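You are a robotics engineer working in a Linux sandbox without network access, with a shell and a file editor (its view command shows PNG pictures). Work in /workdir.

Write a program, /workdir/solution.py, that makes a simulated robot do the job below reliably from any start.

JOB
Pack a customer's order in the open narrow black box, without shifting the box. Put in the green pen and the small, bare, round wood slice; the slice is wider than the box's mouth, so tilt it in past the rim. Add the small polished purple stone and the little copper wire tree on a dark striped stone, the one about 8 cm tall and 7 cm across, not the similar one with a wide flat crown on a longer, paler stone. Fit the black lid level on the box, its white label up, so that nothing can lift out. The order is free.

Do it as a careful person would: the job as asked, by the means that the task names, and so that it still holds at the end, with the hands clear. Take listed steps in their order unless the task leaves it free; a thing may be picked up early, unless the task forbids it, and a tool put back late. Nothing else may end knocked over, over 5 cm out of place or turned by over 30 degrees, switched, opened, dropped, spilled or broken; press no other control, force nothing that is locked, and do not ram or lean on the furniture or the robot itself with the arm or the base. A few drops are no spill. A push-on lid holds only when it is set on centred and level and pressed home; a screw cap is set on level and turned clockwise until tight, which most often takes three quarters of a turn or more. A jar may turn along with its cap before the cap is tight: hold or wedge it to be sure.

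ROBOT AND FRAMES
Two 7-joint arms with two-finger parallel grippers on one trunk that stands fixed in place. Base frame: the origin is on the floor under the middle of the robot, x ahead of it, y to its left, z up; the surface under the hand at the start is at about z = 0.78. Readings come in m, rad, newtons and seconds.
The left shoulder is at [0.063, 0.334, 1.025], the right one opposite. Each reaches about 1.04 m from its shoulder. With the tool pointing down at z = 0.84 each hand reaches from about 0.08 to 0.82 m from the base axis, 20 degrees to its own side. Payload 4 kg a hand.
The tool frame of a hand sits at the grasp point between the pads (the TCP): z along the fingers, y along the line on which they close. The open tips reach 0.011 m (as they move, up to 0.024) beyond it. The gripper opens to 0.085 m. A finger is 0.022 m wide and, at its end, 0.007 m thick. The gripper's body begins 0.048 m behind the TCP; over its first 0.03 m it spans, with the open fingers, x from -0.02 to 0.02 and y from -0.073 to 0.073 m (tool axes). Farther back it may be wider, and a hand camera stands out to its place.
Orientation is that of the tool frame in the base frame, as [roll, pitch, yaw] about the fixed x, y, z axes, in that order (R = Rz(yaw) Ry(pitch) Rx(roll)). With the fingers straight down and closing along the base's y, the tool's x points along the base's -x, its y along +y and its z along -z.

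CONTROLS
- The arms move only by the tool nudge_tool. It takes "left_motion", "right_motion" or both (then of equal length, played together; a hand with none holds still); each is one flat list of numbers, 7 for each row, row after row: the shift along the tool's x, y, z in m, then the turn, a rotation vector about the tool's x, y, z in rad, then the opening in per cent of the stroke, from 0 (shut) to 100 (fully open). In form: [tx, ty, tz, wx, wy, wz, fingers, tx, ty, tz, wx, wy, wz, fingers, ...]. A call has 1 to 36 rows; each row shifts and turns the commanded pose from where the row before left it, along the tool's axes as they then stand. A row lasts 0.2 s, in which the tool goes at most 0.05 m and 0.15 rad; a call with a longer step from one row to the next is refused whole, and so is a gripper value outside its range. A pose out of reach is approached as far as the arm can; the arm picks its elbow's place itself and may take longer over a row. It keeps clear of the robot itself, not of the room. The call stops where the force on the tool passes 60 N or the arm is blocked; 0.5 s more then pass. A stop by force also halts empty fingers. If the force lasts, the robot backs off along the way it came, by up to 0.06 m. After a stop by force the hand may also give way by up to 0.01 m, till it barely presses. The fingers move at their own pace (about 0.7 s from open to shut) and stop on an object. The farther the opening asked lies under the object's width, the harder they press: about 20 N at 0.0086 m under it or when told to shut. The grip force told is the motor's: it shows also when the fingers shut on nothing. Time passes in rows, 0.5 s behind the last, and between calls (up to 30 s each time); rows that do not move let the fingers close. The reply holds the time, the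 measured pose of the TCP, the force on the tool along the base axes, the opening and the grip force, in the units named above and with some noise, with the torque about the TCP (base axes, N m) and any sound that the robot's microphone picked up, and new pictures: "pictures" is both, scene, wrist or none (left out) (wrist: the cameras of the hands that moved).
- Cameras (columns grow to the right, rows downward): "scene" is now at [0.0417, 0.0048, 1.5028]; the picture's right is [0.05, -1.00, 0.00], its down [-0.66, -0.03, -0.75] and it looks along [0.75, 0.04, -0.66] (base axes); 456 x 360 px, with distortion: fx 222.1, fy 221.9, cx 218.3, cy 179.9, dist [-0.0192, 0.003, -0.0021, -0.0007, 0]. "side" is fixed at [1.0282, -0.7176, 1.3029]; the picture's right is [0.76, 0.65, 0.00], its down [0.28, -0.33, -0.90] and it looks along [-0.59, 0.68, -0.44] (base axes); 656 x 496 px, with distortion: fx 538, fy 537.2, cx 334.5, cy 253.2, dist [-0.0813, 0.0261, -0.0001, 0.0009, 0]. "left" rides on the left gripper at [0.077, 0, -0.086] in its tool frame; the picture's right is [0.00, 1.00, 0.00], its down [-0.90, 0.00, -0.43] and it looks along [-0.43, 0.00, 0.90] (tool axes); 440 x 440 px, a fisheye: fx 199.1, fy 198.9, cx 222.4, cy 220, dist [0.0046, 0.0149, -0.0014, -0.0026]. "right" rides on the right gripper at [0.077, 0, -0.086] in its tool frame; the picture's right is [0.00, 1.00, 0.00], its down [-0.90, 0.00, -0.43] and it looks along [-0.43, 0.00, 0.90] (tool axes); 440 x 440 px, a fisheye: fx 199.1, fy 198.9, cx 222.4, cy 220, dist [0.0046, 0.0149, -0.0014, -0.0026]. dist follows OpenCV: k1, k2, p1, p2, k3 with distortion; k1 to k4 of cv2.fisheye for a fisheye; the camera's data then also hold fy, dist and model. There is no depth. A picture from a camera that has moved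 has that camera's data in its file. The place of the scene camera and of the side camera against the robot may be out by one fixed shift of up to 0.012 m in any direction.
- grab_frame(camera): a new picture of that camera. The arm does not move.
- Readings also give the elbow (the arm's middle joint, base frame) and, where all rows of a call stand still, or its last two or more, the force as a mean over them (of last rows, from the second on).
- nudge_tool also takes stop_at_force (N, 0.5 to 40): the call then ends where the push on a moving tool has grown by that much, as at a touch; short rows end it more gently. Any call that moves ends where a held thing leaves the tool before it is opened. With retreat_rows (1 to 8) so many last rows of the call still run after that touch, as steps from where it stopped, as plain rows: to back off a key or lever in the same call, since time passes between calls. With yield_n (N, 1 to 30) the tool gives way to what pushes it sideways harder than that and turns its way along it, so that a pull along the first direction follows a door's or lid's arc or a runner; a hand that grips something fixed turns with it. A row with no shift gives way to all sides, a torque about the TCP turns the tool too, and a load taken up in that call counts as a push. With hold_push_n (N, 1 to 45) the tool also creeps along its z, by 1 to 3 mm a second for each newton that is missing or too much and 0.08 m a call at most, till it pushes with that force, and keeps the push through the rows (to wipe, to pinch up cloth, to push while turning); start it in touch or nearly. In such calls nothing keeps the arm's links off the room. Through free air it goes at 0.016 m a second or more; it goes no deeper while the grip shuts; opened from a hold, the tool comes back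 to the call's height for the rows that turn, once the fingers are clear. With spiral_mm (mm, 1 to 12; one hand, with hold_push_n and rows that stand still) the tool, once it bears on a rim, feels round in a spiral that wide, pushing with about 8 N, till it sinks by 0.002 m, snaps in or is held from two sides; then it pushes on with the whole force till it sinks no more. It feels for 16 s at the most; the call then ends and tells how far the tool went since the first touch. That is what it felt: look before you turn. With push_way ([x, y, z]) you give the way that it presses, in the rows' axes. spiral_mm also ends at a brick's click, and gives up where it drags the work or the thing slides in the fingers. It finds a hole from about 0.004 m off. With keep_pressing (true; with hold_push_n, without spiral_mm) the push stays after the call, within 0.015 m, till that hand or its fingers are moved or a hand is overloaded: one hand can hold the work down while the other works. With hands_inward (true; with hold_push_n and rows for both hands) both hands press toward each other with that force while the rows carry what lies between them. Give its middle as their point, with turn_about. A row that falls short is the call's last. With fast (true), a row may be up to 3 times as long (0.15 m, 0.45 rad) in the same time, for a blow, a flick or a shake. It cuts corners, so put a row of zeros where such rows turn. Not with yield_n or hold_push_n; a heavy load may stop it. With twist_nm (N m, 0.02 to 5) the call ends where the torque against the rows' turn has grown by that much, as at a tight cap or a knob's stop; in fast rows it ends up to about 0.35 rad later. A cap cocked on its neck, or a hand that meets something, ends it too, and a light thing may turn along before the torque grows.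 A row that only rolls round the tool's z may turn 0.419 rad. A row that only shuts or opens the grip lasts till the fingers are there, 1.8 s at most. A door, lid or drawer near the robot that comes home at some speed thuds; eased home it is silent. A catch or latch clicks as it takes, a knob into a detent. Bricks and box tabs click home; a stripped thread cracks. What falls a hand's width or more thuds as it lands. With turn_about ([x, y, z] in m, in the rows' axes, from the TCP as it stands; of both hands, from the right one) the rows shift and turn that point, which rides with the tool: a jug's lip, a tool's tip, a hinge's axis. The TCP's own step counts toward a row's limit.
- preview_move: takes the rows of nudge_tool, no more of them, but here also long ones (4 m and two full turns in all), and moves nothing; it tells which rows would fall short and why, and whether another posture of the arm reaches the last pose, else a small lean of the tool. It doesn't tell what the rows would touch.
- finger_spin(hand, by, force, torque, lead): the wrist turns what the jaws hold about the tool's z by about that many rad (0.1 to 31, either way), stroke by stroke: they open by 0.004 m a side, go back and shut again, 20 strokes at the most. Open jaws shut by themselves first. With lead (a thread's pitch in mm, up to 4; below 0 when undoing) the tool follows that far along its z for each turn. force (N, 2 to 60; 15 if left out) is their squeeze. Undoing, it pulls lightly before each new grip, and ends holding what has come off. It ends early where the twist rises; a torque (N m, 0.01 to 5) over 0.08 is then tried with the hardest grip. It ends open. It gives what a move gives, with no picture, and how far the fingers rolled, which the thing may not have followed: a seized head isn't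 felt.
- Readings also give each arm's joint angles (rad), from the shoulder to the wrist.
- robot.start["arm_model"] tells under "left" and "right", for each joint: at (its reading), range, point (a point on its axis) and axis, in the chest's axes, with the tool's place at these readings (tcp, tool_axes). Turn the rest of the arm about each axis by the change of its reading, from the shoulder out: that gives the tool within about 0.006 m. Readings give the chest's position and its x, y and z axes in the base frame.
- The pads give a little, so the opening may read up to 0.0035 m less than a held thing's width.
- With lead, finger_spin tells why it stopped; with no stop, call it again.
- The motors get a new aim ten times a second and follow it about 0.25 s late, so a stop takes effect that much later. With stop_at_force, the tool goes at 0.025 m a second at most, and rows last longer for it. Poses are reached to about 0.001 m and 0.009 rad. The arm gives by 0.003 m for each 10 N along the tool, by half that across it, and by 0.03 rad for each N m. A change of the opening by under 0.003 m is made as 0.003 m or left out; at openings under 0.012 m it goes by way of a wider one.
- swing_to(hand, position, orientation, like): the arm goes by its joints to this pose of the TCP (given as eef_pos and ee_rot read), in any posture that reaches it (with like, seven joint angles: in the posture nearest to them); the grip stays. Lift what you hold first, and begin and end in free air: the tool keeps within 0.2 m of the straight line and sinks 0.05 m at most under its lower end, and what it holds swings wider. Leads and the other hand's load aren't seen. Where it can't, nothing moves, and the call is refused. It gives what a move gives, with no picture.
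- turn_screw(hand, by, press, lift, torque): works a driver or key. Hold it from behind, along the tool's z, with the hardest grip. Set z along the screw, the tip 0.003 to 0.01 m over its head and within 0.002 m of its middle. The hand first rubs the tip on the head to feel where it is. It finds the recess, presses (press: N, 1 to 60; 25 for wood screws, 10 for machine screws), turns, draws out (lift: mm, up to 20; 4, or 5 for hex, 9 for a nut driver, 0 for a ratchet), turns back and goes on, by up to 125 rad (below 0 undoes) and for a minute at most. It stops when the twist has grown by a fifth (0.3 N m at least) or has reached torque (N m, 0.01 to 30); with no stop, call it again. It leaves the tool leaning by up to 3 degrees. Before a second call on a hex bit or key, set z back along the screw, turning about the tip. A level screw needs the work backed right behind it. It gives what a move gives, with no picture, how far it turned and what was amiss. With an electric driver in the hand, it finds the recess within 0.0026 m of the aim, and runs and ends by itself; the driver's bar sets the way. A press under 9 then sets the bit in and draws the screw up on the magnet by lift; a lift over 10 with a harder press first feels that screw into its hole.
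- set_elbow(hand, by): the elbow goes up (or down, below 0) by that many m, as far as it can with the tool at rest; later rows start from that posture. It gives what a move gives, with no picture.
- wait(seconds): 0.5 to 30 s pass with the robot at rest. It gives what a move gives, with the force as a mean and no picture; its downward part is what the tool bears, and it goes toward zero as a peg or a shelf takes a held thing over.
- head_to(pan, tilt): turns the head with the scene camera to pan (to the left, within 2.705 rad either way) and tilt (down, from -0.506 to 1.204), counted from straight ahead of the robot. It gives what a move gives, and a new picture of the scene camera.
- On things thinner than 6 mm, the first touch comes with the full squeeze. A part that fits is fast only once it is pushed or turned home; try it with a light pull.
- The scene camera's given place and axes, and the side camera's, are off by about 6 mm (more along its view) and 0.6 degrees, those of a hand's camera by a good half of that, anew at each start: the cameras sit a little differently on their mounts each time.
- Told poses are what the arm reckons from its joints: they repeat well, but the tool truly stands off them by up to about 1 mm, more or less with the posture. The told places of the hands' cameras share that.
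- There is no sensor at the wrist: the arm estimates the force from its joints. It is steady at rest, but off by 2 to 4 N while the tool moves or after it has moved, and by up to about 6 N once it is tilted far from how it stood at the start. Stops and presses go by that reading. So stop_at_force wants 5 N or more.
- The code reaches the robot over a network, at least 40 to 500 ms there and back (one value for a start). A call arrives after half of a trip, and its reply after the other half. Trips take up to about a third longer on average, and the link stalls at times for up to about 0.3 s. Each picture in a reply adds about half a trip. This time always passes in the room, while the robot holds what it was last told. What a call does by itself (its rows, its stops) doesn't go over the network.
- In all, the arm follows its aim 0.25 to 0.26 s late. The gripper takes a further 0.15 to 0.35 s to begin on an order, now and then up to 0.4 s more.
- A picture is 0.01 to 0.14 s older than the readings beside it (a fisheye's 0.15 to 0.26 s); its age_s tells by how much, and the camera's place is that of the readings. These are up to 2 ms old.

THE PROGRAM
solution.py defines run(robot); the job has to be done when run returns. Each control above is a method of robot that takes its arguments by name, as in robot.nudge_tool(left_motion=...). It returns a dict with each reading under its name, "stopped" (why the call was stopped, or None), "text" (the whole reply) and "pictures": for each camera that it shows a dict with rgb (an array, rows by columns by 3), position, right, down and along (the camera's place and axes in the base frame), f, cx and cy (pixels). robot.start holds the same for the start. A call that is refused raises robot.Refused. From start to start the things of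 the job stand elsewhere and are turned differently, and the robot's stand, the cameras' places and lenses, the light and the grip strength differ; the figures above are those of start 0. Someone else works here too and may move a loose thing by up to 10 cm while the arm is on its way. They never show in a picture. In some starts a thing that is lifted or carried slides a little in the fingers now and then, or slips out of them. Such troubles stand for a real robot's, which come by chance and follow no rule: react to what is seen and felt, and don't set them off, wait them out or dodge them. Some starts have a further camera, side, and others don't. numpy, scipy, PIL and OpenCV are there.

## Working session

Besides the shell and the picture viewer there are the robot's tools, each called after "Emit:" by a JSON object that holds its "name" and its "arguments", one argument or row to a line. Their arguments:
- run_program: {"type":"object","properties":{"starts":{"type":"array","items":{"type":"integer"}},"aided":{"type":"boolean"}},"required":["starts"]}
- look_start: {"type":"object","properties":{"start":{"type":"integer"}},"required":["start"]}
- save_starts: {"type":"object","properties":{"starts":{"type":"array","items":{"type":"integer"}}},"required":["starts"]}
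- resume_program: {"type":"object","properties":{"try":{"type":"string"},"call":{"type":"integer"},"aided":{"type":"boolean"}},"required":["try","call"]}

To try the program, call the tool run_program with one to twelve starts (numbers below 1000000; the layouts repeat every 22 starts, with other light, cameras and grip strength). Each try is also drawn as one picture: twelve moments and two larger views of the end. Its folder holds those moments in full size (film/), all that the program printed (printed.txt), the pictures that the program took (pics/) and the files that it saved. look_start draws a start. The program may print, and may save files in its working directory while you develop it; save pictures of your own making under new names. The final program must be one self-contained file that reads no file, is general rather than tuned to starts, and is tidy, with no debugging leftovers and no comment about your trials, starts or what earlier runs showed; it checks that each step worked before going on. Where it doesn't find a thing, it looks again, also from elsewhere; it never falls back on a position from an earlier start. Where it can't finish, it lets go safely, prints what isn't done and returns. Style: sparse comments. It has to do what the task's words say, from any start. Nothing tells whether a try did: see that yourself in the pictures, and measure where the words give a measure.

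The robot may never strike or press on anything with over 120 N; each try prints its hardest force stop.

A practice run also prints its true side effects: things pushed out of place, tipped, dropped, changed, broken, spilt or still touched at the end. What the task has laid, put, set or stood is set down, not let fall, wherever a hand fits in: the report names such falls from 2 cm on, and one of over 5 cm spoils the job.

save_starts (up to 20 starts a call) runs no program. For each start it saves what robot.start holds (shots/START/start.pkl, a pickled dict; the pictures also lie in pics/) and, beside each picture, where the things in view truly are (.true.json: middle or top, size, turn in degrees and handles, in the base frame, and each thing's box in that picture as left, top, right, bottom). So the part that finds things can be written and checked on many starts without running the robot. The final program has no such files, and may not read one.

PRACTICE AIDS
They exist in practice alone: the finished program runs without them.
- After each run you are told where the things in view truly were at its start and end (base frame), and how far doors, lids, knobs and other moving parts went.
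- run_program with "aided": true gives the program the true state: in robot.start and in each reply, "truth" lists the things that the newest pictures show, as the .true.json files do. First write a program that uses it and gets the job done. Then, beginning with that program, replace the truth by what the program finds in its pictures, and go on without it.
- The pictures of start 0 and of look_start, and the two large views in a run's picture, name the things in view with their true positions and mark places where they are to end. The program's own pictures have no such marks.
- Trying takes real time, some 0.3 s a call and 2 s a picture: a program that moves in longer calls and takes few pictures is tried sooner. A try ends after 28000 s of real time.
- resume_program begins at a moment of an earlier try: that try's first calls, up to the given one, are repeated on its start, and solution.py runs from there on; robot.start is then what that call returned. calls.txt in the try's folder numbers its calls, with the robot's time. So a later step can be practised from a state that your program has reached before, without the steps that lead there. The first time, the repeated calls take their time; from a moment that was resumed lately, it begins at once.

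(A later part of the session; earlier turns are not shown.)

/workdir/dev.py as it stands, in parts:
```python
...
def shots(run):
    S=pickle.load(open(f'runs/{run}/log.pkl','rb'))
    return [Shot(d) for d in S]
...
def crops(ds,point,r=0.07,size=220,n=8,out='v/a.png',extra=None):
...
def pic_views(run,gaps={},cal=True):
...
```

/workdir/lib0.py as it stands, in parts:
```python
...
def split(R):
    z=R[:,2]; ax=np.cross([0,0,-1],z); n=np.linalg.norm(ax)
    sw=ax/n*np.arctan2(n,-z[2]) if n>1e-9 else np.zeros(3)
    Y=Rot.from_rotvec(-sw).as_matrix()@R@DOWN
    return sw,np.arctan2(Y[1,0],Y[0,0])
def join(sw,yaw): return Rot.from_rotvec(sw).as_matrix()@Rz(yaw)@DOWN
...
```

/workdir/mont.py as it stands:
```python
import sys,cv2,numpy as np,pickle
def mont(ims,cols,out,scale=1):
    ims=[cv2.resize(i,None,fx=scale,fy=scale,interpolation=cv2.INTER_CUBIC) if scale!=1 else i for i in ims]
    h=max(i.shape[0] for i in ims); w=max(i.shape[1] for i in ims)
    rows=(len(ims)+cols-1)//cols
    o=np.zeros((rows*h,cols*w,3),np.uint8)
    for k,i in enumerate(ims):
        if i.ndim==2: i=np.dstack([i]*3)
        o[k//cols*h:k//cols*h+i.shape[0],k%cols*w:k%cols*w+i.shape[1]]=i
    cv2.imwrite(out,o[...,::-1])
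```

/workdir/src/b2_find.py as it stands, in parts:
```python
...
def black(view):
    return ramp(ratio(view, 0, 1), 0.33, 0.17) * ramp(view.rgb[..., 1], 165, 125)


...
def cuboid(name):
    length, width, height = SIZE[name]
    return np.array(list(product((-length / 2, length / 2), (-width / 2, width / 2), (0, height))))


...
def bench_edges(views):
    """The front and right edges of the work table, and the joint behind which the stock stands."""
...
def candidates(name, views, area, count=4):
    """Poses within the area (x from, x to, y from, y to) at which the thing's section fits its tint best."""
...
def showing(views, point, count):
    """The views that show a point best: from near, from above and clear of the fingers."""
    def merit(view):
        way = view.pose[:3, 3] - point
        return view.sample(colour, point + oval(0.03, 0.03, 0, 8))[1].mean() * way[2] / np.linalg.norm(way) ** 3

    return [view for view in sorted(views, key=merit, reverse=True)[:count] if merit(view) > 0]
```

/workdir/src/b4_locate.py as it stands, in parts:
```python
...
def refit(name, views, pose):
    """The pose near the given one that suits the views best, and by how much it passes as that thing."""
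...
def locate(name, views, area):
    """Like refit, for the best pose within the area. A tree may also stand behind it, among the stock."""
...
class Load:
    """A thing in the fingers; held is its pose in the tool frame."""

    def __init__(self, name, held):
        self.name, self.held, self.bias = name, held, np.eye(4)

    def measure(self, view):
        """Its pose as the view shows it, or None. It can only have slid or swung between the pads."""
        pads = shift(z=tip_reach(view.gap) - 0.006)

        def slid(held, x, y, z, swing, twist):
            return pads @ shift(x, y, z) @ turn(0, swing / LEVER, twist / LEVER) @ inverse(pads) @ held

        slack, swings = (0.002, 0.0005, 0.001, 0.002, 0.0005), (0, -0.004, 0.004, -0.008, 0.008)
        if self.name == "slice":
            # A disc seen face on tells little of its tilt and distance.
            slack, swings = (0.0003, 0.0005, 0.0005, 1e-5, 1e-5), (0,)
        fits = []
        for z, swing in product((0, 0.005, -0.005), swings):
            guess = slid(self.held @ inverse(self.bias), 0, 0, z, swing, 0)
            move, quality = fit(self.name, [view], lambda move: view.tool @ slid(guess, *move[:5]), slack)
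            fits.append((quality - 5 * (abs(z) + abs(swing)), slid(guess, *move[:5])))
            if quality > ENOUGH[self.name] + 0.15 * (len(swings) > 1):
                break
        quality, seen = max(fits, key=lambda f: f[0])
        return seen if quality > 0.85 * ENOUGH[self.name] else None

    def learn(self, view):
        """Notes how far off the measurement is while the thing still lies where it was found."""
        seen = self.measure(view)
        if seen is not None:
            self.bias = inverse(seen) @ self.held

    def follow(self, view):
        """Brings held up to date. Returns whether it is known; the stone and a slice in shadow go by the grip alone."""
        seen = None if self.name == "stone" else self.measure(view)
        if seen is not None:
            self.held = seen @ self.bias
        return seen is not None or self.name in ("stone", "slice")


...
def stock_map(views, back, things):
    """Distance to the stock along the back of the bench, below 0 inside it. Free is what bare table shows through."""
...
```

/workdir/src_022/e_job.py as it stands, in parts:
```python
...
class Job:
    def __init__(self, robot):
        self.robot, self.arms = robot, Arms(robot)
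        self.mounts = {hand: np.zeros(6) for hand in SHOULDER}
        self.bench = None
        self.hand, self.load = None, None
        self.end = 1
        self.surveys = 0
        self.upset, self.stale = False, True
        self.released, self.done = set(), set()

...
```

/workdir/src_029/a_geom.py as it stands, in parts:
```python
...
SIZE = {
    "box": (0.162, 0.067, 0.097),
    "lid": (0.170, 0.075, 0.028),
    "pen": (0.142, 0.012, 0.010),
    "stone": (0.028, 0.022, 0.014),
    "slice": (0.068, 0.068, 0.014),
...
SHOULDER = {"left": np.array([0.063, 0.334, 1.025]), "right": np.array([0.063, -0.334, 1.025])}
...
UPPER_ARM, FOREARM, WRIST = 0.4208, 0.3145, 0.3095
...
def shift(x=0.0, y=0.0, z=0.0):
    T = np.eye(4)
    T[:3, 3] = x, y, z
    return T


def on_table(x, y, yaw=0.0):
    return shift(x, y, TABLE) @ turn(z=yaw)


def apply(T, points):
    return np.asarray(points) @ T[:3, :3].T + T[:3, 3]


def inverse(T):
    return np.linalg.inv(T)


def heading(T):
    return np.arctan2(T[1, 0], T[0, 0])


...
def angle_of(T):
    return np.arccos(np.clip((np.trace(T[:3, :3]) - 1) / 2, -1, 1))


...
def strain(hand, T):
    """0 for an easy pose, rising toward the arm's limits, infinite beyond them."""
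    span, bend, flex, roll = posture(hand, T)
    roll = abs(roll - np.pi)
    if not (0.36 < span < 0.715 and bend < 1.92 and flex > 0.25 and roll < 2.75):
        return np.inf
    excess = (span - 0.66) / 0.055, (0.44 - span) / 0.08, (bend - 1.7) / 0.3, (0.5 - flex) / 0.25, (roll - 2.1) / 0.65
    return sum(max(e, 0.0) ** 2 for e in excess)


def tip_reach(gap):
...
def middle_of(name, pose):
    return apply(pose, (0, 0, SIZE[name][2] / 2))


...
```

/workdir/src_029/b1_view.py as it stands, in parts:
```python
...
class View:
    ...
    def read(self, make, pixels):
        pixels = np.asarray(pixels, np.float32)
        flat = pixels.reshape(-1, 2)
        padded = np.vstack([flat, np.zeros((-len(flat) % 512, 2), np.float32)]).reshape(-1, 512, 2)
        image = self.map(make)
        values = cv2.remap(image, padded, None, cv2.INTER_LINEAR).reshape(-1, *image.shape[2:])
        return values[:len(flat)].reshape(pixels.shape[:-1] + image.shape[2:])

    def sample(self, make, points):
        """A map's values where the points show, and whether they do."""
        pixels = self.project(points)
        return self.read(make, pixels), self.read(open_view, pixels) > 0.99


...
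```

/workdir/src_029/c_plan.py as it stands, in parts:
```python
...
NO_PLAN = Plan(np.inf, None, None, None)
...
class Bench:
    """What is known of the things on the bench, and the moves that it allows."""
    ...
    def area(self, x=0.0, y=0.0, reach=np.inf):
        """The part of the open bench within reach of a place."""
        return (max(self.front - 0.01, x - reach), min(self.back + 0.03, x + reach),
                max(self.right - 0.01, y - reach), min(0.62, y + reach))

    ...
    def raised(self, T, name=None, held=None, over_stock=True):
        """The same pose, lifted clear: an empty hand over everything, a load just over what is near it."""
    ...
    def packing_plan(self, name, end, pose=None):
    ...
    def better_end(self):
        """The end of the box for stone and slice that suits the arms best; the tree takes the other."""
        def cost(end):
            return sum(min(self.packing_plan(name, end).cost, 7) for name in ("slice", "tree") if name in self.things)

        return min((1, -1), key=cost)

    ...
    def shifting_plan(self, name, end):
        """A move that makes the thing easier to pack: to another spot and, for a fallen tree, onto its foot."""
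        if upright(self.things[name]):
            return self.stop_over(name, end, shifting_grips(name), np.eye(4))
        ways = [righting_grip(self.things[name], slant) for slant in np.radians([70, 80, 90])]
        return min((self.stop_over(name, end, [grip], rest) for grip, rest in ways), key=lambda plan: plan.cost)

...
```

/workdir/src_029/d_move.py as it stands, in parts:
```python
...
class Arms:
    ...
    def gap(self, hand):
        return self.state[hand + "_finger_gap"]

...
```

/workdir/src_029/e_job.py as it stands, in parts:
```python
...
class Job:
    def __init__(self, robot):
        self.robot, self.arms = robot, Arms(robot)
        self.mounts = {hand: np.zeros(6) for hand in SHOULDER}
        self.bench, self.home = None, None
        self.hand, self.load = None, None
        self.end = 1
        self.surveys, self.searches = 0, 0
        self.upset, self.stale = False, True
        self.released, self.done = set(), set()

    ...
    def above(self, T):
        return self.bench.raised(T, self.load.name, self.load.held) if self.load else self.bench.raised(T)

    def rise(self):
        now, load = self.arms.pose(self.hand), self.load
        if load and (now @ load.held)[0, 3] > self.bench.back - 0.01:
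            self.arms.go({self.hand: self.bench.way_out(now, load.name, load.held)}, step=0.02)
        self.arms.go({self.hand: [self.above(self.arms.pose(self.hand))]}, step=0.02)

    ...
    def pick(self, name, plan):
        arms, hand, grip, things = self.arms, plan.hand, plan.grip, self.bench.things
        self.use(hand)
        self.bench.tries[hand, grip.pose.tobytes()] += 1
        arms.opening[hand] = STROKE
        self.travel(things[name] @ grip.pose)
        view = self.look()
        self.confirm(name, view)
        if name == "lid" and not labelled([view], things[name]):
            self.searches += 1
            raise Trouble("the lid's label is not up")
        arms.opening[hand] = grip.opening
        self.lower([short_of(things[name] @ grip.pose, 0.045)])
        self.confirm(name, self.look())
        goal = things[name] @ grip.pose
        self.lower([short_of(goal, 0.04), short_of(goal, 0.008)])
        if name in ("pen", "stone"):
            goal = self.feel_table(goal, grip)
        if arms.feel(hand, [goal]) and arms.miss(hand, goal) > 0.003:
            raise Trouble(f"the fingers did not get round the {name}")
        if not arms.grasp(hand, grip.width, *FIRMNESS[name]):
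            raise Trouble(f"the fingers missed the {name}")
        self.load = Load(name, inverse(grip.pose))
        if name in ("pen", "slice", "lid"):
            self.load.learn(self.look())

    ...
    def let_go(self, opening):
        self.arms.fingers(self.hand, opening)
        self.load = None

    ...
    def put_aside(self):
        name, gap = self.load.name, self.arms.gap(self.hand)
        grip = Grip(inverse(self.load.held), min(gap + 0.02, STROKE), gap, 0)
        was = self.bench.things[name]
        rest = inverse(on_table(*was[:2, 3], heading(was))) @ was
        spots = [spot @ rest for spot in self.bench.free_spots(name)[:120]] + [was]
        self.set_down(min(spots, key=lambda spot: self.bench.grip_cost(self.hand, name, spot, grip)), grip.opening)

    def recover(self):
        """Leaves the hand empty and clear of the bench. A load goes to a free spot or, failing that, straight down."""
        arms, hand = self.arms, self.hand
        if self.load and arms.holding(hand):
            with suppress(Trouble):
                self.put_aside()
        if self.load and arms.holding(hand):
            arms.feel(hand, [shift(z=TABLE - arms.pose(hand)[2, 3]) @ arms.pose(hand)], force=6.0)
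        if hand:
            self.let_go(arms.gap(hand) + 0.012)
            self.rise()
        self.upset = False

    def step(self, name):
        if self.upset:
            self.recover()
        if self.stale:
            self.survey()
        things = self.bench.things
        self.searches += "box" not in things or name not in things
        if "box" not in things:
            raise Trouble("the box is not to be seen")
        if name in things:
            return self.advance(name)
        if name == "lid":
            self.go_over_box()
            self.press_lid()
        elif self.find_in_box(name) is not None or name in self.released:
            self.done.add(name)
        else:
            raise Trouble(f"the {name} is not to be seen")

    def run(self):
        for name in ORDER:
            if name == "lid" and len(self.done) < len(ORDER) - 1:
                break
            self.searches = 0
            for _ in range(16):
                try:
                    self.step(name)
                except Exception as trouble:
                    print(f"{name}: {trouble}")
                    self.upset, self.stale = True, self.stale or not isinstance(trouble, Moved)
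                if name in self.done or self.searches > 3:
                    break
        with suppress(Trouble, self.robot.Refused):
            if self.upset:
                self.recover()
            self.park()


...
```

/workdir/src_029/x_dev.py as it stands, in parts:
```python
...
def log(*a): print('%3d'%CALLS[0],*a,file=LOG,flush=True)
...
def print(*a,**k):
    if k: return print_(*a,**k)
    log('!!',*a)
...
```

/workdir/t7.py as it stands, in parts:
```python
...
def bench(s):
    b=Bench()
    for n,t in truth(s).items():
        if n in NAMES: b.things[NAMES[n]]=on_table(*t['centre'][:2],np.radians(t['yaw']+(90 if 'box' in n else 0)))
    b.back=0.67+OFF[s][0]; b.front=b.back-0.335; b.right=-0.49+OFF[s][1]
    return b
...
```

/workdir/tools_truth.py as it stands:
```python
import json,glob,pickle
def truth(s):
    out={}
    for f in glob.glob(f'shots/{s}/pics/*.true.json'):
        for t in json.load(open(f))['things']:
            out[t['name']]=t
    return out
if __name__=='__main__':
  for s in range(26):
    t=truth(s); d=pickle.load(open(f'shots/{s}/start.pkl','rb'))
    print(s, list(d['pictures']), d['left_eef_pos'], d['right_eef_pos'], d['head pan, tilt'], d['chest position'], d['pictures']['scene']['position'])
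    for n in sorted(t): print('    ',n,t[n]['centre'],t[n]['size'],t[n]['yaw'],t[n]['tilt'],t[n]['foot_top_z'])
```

Emit:
{"name": "resume_program", "arguments": {
  "try": "030_start104",
  "call": 96
}}

```text
start 104: the program ran to its end; ended at 250 s after 3 calls; force stops 0; side effects: tree zebra is still touched; picture: runs/033_start104/film.png
truly, at the start (base frame, m): pen middle [0.535, -0.051, 0.785], turned -177.0 degrees; black packing box middle [0.501, 0.087, 0.828], turned 166.0 degrees; small wood slice middle [0.661, 0.067, 0.787], turned -100.0 degrees; little copper tree middle [0.811, 0.096, 0.82], turned -90.0 degrees; tumbled amethyst middle [0.675, -0.091, 0.787], turned 141.0 degrees; black packing box lid middle [0.532, 0.271, 0.794], turned 60.0 degrees
truly, at the end (base frame, m): pen middle [0.491, 0.085, 0.789], turned 71.0 degrees; black packing box middle [0.501, 0.087, 0.828], turned 166.0 degrees; small wood slice middle [0.502, 0.116, 0.816], turned -2.0 degrees; little copper tree middle [0.642, 0.079, 0.848], turned 0.0 degrees; tumbled amethyst middle [0.526, 0.141, 0.791], turned 146.0 degrees; black packing box lid middle [0.532, 0.271, 0.794], turned 60.0 degrees; small bead plant middle [0.792, 0.014, 0.815], turned -90.0 degrees; flat copper tree middle [0.808, 0.189, 0.821], turned -90.0 degrees; garnet chip tree middle [0.812, -0.091, 0.821], turned -90.0 degrees; bronze bead tree middle [0.898, 0.063, 0.82], turned -90.0 degrees; black chip tree middle [0.876, -0.037, 0.838], turned -90.0 degrees; lime bead wisteria middle [0.912, 0.156, 0.85], turned -90.0 degrees; trailing bead plant middle [0.803, 0.303, 0.837], turned -90.0 degrees; amber chip tree middle [0.844, -0.169, 0.862], turned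 -90.0 degrees; crooked copper tree middle [0.912, -0.112, 0.845], turned -90.0 degrees; gold wire tree middle [0.963, 0.012, 0.87], turned -90.0 degrees
```

Emit:
{"name": "resume_program", "arguments": {
  "try": "030_start101",
  "call": 1076
}}

```text
start 101: the program ran to its end; ended at 2212 s after 3 calls; force stops 0; side effects: box black tipped; box black was pushed out of place; picture: runs/034_start101/film.png
truly, at the start (base frame, m): pen middle [0.427, -0.39, 0.785], turned -83.0 degrees; black packing box middle [0.586, -0.017, 0.828], turned 80.0 degrees; small wood slice middle [0.442, -0.237, 0.787], turned -23.0 degrees; little copper tree middle [0.617, 0.182, 0.82], turned 29.0 degrees; tumbled amethyst middle [0.62, -0.319, 0.787], turned 75.0 degrees; black packing box lid middle [0.416, 0.251, 0.794], turned 176.0 degrees
truly, at the end (base frame, m): pen middle [0.575, -0.062, 0.853], turned -4.0 degrees; black packing box middle [0.582, -0.039, 0.813], turned -106.0 degrees; small wood slice middle [0.442, -0.242, 0.787], turned -23.0 degrees; little copper tree middle [0.617, 0.182, 0.82], turned 29.0 degrees; tumbled amethyst middle [0.499, 0.118, 0.787], turned 89.0 degrees; black packing box lid middle [0.416, 0.251, 0.794], turned 176.0 degrees; garnet chip tree middle [0.762, -0.191, 0.821], turned -90.0 degrees; bead lavender pot middle [0.757, -0.327, 0.833], turned -90.0 degrees; small bead plant middle [0.742, -0.085, 0.815], turned -90.0 degrees; amber chip tree middle [0.794, -0.269, 0.862], turned -90.0 degrees; jade carving middle [0.77, -0.408, 0.854], turned -90.0 degrees; white pitted pebble middle [0.768, -0.409, 0.822], turned -90.0 degrees; black chip tree middle [0.826, -0.137, 0.838], turned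 -90.0 degrees; coiled wire willow middle [0.797, -0.429, 0.903], turned -90.0 degrees
```

```bash
cd /workdir && cut -c1-500 runs/033_start104/log.txt runs/034_start101/log.txt
```

```text
  1 left [0.634 0.069 0.877] z [ 0.2   0.37 -0.9 ] wrist [ 0.57 -0.05  1.16] posture [0.65 1.3  0.87 2.22] [ 0.74  0.95  0.26  1.    0.24  1.26 -0.79] 0.0435 [0.317, 0.1019, 1.2671]
  1 right [ 0.362 -0.68   1.001] z [-0.  0. -1.] wrist [ 0.36 -0.68  1.31] posture [0.54 1.24 0.95 3.14] [-0.49  0.43  0.55  1.51 -0.23  1.27  0.22] 0.0851 [0.2139, -0.42, 1.406]
  1 time: 248.8
left_eef_pos: [0.6342, 0.0689, 0.8773]
left_ee_rot: [-2.779, -0.253, 0.084]
left_wrist_force: [4.0, -1.0, -1.5]
left_mean force: [3.97, -0.9, -1.53]
left_torque: [0.13, 0.69, 0.26]
left_finger_gap: 0.0435
left_gripper_force: 18.8
left_joint angles: [0.742, 0.951, 0.262, 0.997, 0.239, 1.2
  1 left every row is in reach
  1 right every row is in reach
  1 left [ 0.412 -0.249  0.864] z [ 0.79  0.21 -0.57] wrist [ 0.17 -0.31  1.04] posture [0.66 1.35 0.54 1.08] [ 1.44  1.14  0.1   0.97  0.91  1.3  -2.04] 0.0848 [0.114, -0.0479, 1.2009]
  1 right [ 0.36  -0.68   0.999] z [ 0.  0. -1.] wrist [ 0.36 -0.68  1.31] posture [0.54 1.23 0.94 3.14] [-0.37  0.46  0.77  1.53 -0.34  1.29  0.32] 0.0851 [0.237, -0.4048, 1.3988]
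  1 time: 2210.8
left_eef_pos: [0.4123, -0.2492, 0.8637]
left_ee_rot: [3.131, -0.96, 0.27]
left_wrist_force: [-0.4, 0.1, -0.3]
left_torque: [0.01, -0.02, 0.22]
left_finger_gap: 0.0848
left_gripper_force: 0.0
left_joint angles: [1.443, 1.138, 0.101, 0.967, 0.908, 1.304, -2.042]
left_elbow: [0.114, -0.047
  1 left left hand would fall short: row 1 (row 1: the arm would meet the other arm; short by 0.05 m and 0.0 rad; another posture of the arm reaches the last pose)
  1 right every row is in reach
```

```bash
cd /workdir && cat > t41.py <<'E'
from dev import *
W={}
for p in glob.glob('runs/02[2-9]_start*/log.pkl'):
    for d in pickle.load(open(p,'rb')):
        if d['by']!='survey' and 'tool' in d:
            w=apply(d['tool'],(0,0,-WRIST)); k=p.split('/')[1]; W[k]=min(W.get(k,9),np.linalg.norm(w-SHOULDER[d['cam']]*(1,-1,1)))
print([(k,round(float(v),2)) for k,v in sorted(W.items(),key=lambda x:x[1])[:14]])
E
python3 t41.py; python3 - <<'E'
def sub(p,pairs):
    s=open(p).read()
    for a,b in pairs:
        assert a in s,(p,a)
        s=s.replace(a,b)
    open(p,'w').write(s)
sub('/workdir/src/a_geom.py',[
('''    roll = abs(roll - np.pi)
    if not (0.36 < span < 0.715 and bend < 1.92 and flex > 0.25 and roll < 2.75):
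        return np.inf
    excess = (span - 0.66) / 0.055, (0.44 - span) / 0.08, (bend - 1.7) / 0.3, (0.5 - flex) / 0.25, (roll - 2.1) / 0.65
''','''    roll = abs(roll - np.pi)
    from_other_arm = np.linalg.norm(T[:3, 3] - WRIST * T[:3, 2] - SHOULDER[hand] * (1, -1, 1))
    if not (0.36 < span < 0.715 and bend < 1.92 and flex > 0.25 and roll < 2.75 and from_other_arm > 0.2):
        return np.inf
    excess = ((span - 0.66) / 0.055, (0.44 - span) / 0.08, (bend - 1.7) / 0.3, (0.5 - flex) / 0.25, (roll - 2.1) / 0.65,
              (0.28 - from_other_arm) / 0.08)
''')])
sub('/workdir/src/b4_locate.py',[
('''    """A thing in the fingers; held is its pose in the tool frame."""
''','''    """A thing in the fingers; held is its pose in the tool frame, and it may hang lower than that by droop."""
'''),
('''        self.name, self.held, self.bias = name, held, np.eye(4)
''','''        self.name, self.held, self.bias = name, held, np.eye(4)
        self.droop = 0.025 if name == "pen" else 0.0
'''),
('''        if self.name == "slice":
            # A disc seen face on tells little of its tilt and distance.
            slack, swings = (0.0003, 0.0005, 0.0005, 1e-5, 1e-5), (0,)
''','''        # Seen face on, slice and pen tell little of their swing, so it is left out.
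        if self.name == "slice":
            slack, swings = (0.0003, 0.0005, 0.0005, 1e-5, 1e-5), (0,)
        elif self.name == "pen":
            slack, swings = (0.002, 0.0005, 1e-5, 1e-5, 0.0005), (0,)
''')])
sub('/workdir/src/e_job.py',[
('''        return self.bench.raised(T, self.load.name, self.load.held) if self.load else self.bench.raised(T)
''','''        if not self.load:
            return self.bench.raised(T)
        return shift(z=self.load.droop) @ self.bench.raised(shift(z=-self.load.droop) @ T, self.load.name, self.load.held)
'''),
('''        name, gap = self.load.name, self.arms.gap(self.hand)
''','''        name, gap = self.load.name, self.arms.gap(self.hand)
        self.load.droop = 0.06
'''),
('self.surveys, self.searches = 0, 0','self.surveys = 0'),
('''            self.searches += 1
''',''),
('''        self.searches += "box" not in things or name not in things
''',''),
('''            self.searches = 0
''','''            troubles = Counter()
'''),
('''                    print(f"{name}: {trouble}")
''','''                    print(f"{name}: {trouble}")
                    troubles[str(trouble)] += 1
'''),
('if name in self.done or self.searches > 3:','if name in self.done or max(troubles.values(), default=0) > 4:'),
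('''            self.let_go(arms.gap(hand) + 0.012)
            self.rise()
''','''            self.let_go(arms.gap(hand) + 0.012)
            with suppress(Trouble):
                self.rise()
'''),
])
E
cat > t42.py <<'E'
from dev import *
o=[]
for p in sorted(glob.glob('runs/02[679]_start*/log.pkl')):
    S=shots(p.split('/')[1]); L=None
    for d in S:
        if d['load']=='pen' and d['by']=='pick': L=Load('pen',d['held']); L.learn(d['view']); h=d['held']
        elif d['load']=='pen' and d['by']=='check_load':
            ok=L.follow(d['view']); t=d['truth'].get('pen')
            o.append((ok,((middle_of('pen',L.held)-middle_of('pen',h))*1000).round().astype(int).tolist(),round(np.degrees(angle_of(inverse(h)@L.held)))))
print(o)
V=pic_views('030_start101',{43:0.035,49:0.0105,53:0.0105}); ks=sorted(V)
S=[V[k] for k in ks[:18]]; b=Bench(*bench_edges(S)); P,m=locate('pen',S,b.area()); held=inverse(V[49].tool)@P; L=Load('pen',held); L.learn(V[49]); print(L.follow(V[53]),(inverse(held)@L.held).round(3))
E
python3 t42.py; ./build.sh
```

```text
[('022_start7', 0.11), ('023_start7', 0.11), ('027_start29', 0.11), ('029_start35', 0.13), ('026_start13', 0.13), ('027_start21', 0.13), ('028_start21', 0.14), ('027_start18', 0.18), ('026_start17', 0.2), ('029_start39', 0.2), ('022_start14', 0.21), ('029_start40', 0.21), ('026_start12', 0.22), ('029_start34', 0.22)]
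[(True, [1, 0, 0], 2), (True, [0, 1, 0], 0), (True, [-1, 0, 0], 1), (True, [0, -1, 0], 1), (True, [-1, 0, 0], 1), (True, [0, 1, 0], 0), (True, [0, -2, 0], 0), (True, [-1, 1, 0], 0), (True, [0, 0, 0], 0), (True, [0, -1, 0], 0), (True, [0, 0, 0], 0), (True, [1, -1, 0], 0), (True, [2, 1, 0], 0), (True, [0, 1, 0], 0), (True, [0, 0, 0], 0), (True, [-1, 0, 0], 1), (True, [0, 1, 0], 1), (True, [1, -1, 0], 0), (True, [0, 0, 0], 0), (True, [0, 0, 0], 0), (True, [1, 0, 0], 0), (True, [0, 0, 0], 0), (True, [0, 0, 0], 1), (True, [-1, 1, 0], 1), (True, [-1, 1, 0], 2), (True, [0, 0, 0], 1), (True, [-2, 0, 0], 0), (True, [0, 0, 0], 1), (True, [0, 0, 0], 1), (True, [0, -1, 0], 0), (True, [-1, 1, 0], 2), (True, [-1, 0, 0], 0), (True, [1, -1, 0], 0), (True, [0, 0, 0], 0)]
True [[ 1.    -0.002  0.    -0.   ]
 [ 0.002  1.     0.001 -0.   ]
 [-0.    -0.001  1.    -0.   ]
 [ 0.     0.     0.     1.   ]]
```

```bash
cd /workdir && cat t30.py | head -20; cat > t43.py <<'E'
import sys
from dev import *
seen=set()
for p in sorted(glob.glob('runs/02[679]_start*/log.pkl')):
    s=int(p.split('start')[1][:-8])%22
    if s in seen: continue
    seen.add(s); S=shots(p.split('/')[1]); V=[d['view'] for d in S[:18]]; b=Bench(*bench_edges(V)); b.things=dict(S[18]['things']); b.stock=stock_map(V,b.back,b.things)
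    o=[]; end=b.better_end()
    for n in ("pen","stone","slice","tree","lid"):
        a=b.packing_plan(n,end); c=NO_PLAN if a.cost<4 else b.shifting_plan(n,end)
        o.append('%s %.1f%s'%(n,a.cost,'' if a.cost<4 else '/%.1f'%c.cost)); del b.things[n]
    print(s,' '.join(o),flush=True)
E
time python3 t43.py
```

```text
from dev import *
def bench_at(run,k):
    S=shots(run); V=[d for d in S if d['by']=='survey'][18*k:18*k+18]; views=[d['view'] for d in V]
    b=Bench(*bench_edges(views)); 
    for n in SIZE:
        P,m=locate(n,views,b.area())
        if m>0 and not b.over_box(middle_of(n,P)): b.things[n]=P
        print(n,round(m,2),end='; ')
    b.stock=stock_map(views,b.back,b.things); return b,V
if __name__=='__main__':
  ims=[]
  for run,k,n in (('022_start14',2,'tree'),('021_start9',2,'tree'),('022_start1',2,'stone')):
    b,V=bench_at(run,k); T=b.things[n]; print(run,np.round(T,2),b.front,b.back)
    if n=='tree':
      for sl in np.radians([70,80,90]):
        g,rest=righting_grip(T,sl); P=T@g.pose
        for h in SHOULDER:
            pts=apply(P,np.vstack([hand_points(g.opening),hand_points(round(g.width,3))]))
            print(h,'%.1f %.1f'%(strain(h,P),strain(h,b.raised(P))),np.round(posture(h,P),2),'room %.3f'%b.room(pts,n),'low %.3f'%(pts[:,2].min()-TABLE),'crowd %.1f'%b.crowding(pts,n))
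    c=middle_of(n,T); near=sorted(V,key=lambda d:np.linalg.norm(d['view'].pose[:2,3]-c[:2]))[:3]
1 pen inf/0.0 stone 0.5 slice 0.5 tree 4.3/0.6 lid 0.8
11 pen 3.4 stone 3.0 slice 0.9 tree inf/10.3 lid 0.5
12 pen 0.4 stone 0.3 slice 0.3 tree 0.0 lid 0.0
13 pen 0.5 stone 0.0 slice 0.5 tree 0.3 lid 0.6
15 pen 0.1 stone 0.7 slice 0.9 tree 0.0 lid 0.6
16 pen 2.0 stone 0.3 slice 0.3 tree inf/7.0 lid 0.0
17 pen 0.7 stone 1.9 slice 1.3 tree 0.0 lid 0.0
4 pen 0.0 stone 0.0 slice 0.0 tree 0.0 lid 0.0
5 pen 0.5 stone 0.7 slice 0.5 tree inf/5.5 lid 0.1
9 pen 0.3 stone 0.0 slice 0.4 tree 0.0 lid 0.0
18 pen 0.2 stone 0.3 slice 0.9 tree 0.1 lid 0.5
19 pen 0.2 stone 0.6 slice 0.1 tree 0.2 lid 0.0
20 pen 0.0 stone 0.8 slice 0.9 tree inf/3.6 lid 0.0
21 pen 1.2 stone 0.0 slice 1.2 tree 0.0 lid 0.0
0 pen 0.2 stone 0.0 slice 11.0/2.3 tree inf/5.4 lid 0.0
2 pen 0.0 stone 0.4 slice 19.2/1.9 tree 4.8/0.5 lid 0.1
3 pen 0.5 stone 0.3 slice 0.0 tree inf/6.4 lid 0.0Traceback (most recent call last):
  File "/workdir/t43.py", line 10, in <module>
    a=b.packing_plan(n,end); c=NO_PLAN if a.cost<4 else b.shifting_plan(n,end)
  File "src/c_plan.py", line 247, in packing_plan
    pose = self.things[name] if pose is None else pose
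           ~~~~~~~~~~~^^^^^^
KeyError: 'lid'

real	0m28.283s
user	0m28.852s
sys	0m0.576s
```

```bash
cd /workdir && grep -h "survey" runs/027_start28/log.txt | cut -c1-200; cat > t44.py <<'E'
from dev import *
import collections
M=collections.defaultdict(list)
for p in sorted(glob.glob('runs/02[679]_start*/log.pkl')):
    r=p.split('/')[1]; S=shots(r); V=[d['view'] for d in S[:18]]; b=Bench(*bench_edges(V))
    for n in SIZE:
        T,m=locate(n,V,b.area()); M[n].append((round(float(m),2),r[4:]))
for n in M: print(n,sorted(M[n])[:5])
S=shots('027_start28')[:18]; V=[d['view'] for d in S]; b=Bench(*bench_edges(V)); print(b.area())
for c in candidates('lid',V,b.area()): T,m=refit('lid',V,c); print(c[:2,3].round(3),round(np.degrees(heading(c))),T[:2,3].round(3),round(m,2))
c=np.array([0.652,0.421,0.794]); near=showing(V,c,6); print(refit('lid',V,on_table(0.652,0.421,np.radians(87)))[1])
ds=[d for d,v in zip(S,V) if v in near]; crops(ds,c,r=0.12,size=260,n=6)
E
python3 t44.py
```

```text
 28 survey [ 0.382  0.716 -0.478] {'box': [0.587, -0.048], 'pen': [0.52, -0.164], 'stone': [0.498, -0.362], 'slice': [0.634, -0.388], 'tree': [0.639, -0.139]}
 87 survey [ 0.382  0.716 -0.478] {'box': [0.588, -0.049], 'lid': [0.653, 0.42], 'stone': [0.563, -0.231], 'slice': [0.634, -0.388], 'tree': [0.639, -0.139]}
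128 survey [ 0.382  0.716 -0.478] {'box': [0.588, -0.048], 'lid': [0.653, 0.42], 'stone': [0.591, -0.155], 'slice': [0.634, -0.388], 'tree': [0.64, -0.14]}
168 survey [ 0.382  0.716 -0.478] {'box': [0.588, -0.048], 'lid': [0.653, 0.42], 'stone': [0.46, -0.185], 'slice': [0.634, -0.388], 'tree': [0.639, -0.139]}
box [(0.12, 'start21'), (0.14, 'start16'), (0.15, 'start11'), (0.16, 'start28'), (0.17, 'start20')]
lid [(-0.01, 'start28'), (0.2, 'start35'), (0.22, 'start13'), (0.24, 'start26'), (0.26, 'start23')]
pen [(0.17, 'start28'), (0.19, 'start24'), (0.21, 'start24'), (0.24, 'start9'), (0.26, 'start16')]
stone [(0.27, 'start9'), (0.29, 'start39'), (0.29, 'start5'), (0.3, 'start12'), (0.3, 'start15')]
slice [(0.18, 'start24'), (0.18, 'start24'), (0.29, 'start16'), (0.29, 'start9'), (0.31, 'start12')]
tree [(0.08, 'start38'), (0.09, 'start20'), (0.09, 'start27'), (0.1, 'start5'), (0.11, 'start16')]
(np.float64(0.37200000000000016), np.float64(0.7460000000000004), np.float64(-0.48799999999999977), 0.62)
[0.651 0.418] 85 [0.655 0.42 ] -0.01
[0.654 0.469] 85 [0.663 0.475] -0.29
[0.648 0.385] 90 [0.657 0.396] -0.3
[ 0.588 -0.047] 0 [ 0.589 -0.047] -0.42
-0.0128571428571429
```

View /workdir/v/a.png

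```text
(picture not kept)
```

```bash
cd /workdir && cat > t45.py <<'E'
from dev import *
S=shots('027_start28')[:18]; V=[d['view'] for d in S]
print({d['cam']:np.round(d['mount']*1000,1).tolist() for d in S})
T=on_table(0.652,0.421,np.radians(87)); c=middle_of('lid',T); near=showing(V,c,6); ds=[d for d,v in zip(S,V) if v in near]
for d in ds:
    P,m=refit('lid',[d['view']],T); print(d['call'],d['cam'],(P[:2,3]*1000).round(1),round(np.degrees(heading(P)),1),round(m,2), d['view'].sample(colour,apply(T,[(0,0,0.028)]))[0].round())
a=crops(ds,c,r=0.12,size=260,n=6,extra=lambda d:[(apply(T,cuboid('lid')),(0,255,0))])
for d in ds: d['rgb']=np.uint8(np.dstack([black(d['view'])*255]*3))
b=crops(ds,c,r=0.12,size=260,n=6); mont(a+b,6,'v/a.png')
E
python3 t45.py
```

```text
{'left': [-1.6, -0.2, -1.9, 1.4, -3.3, -5.5], 'right': [-0.5, 0.4, 1.3, -5.1, 1.0, 3.5]}
2 left [662.3 419.6] 87.5 0.12 [[93. 81. 77.]]
5 left [659.3 422.8] 87.6 0.05 [[97. 83. 78.]]
8 left [660.8 418.8] 87.7 0.03 [[104.  90.  85.]]
11 left [652.9 421.1] 87.7 0.28 [[103.  92.  86.]]
14 left [661.1 418.4] 87.4 0.07 [[96. 82. 78.]]
17 left [659.5 420. ] 88.0 0.09 [[81. 70. 65.]]
```

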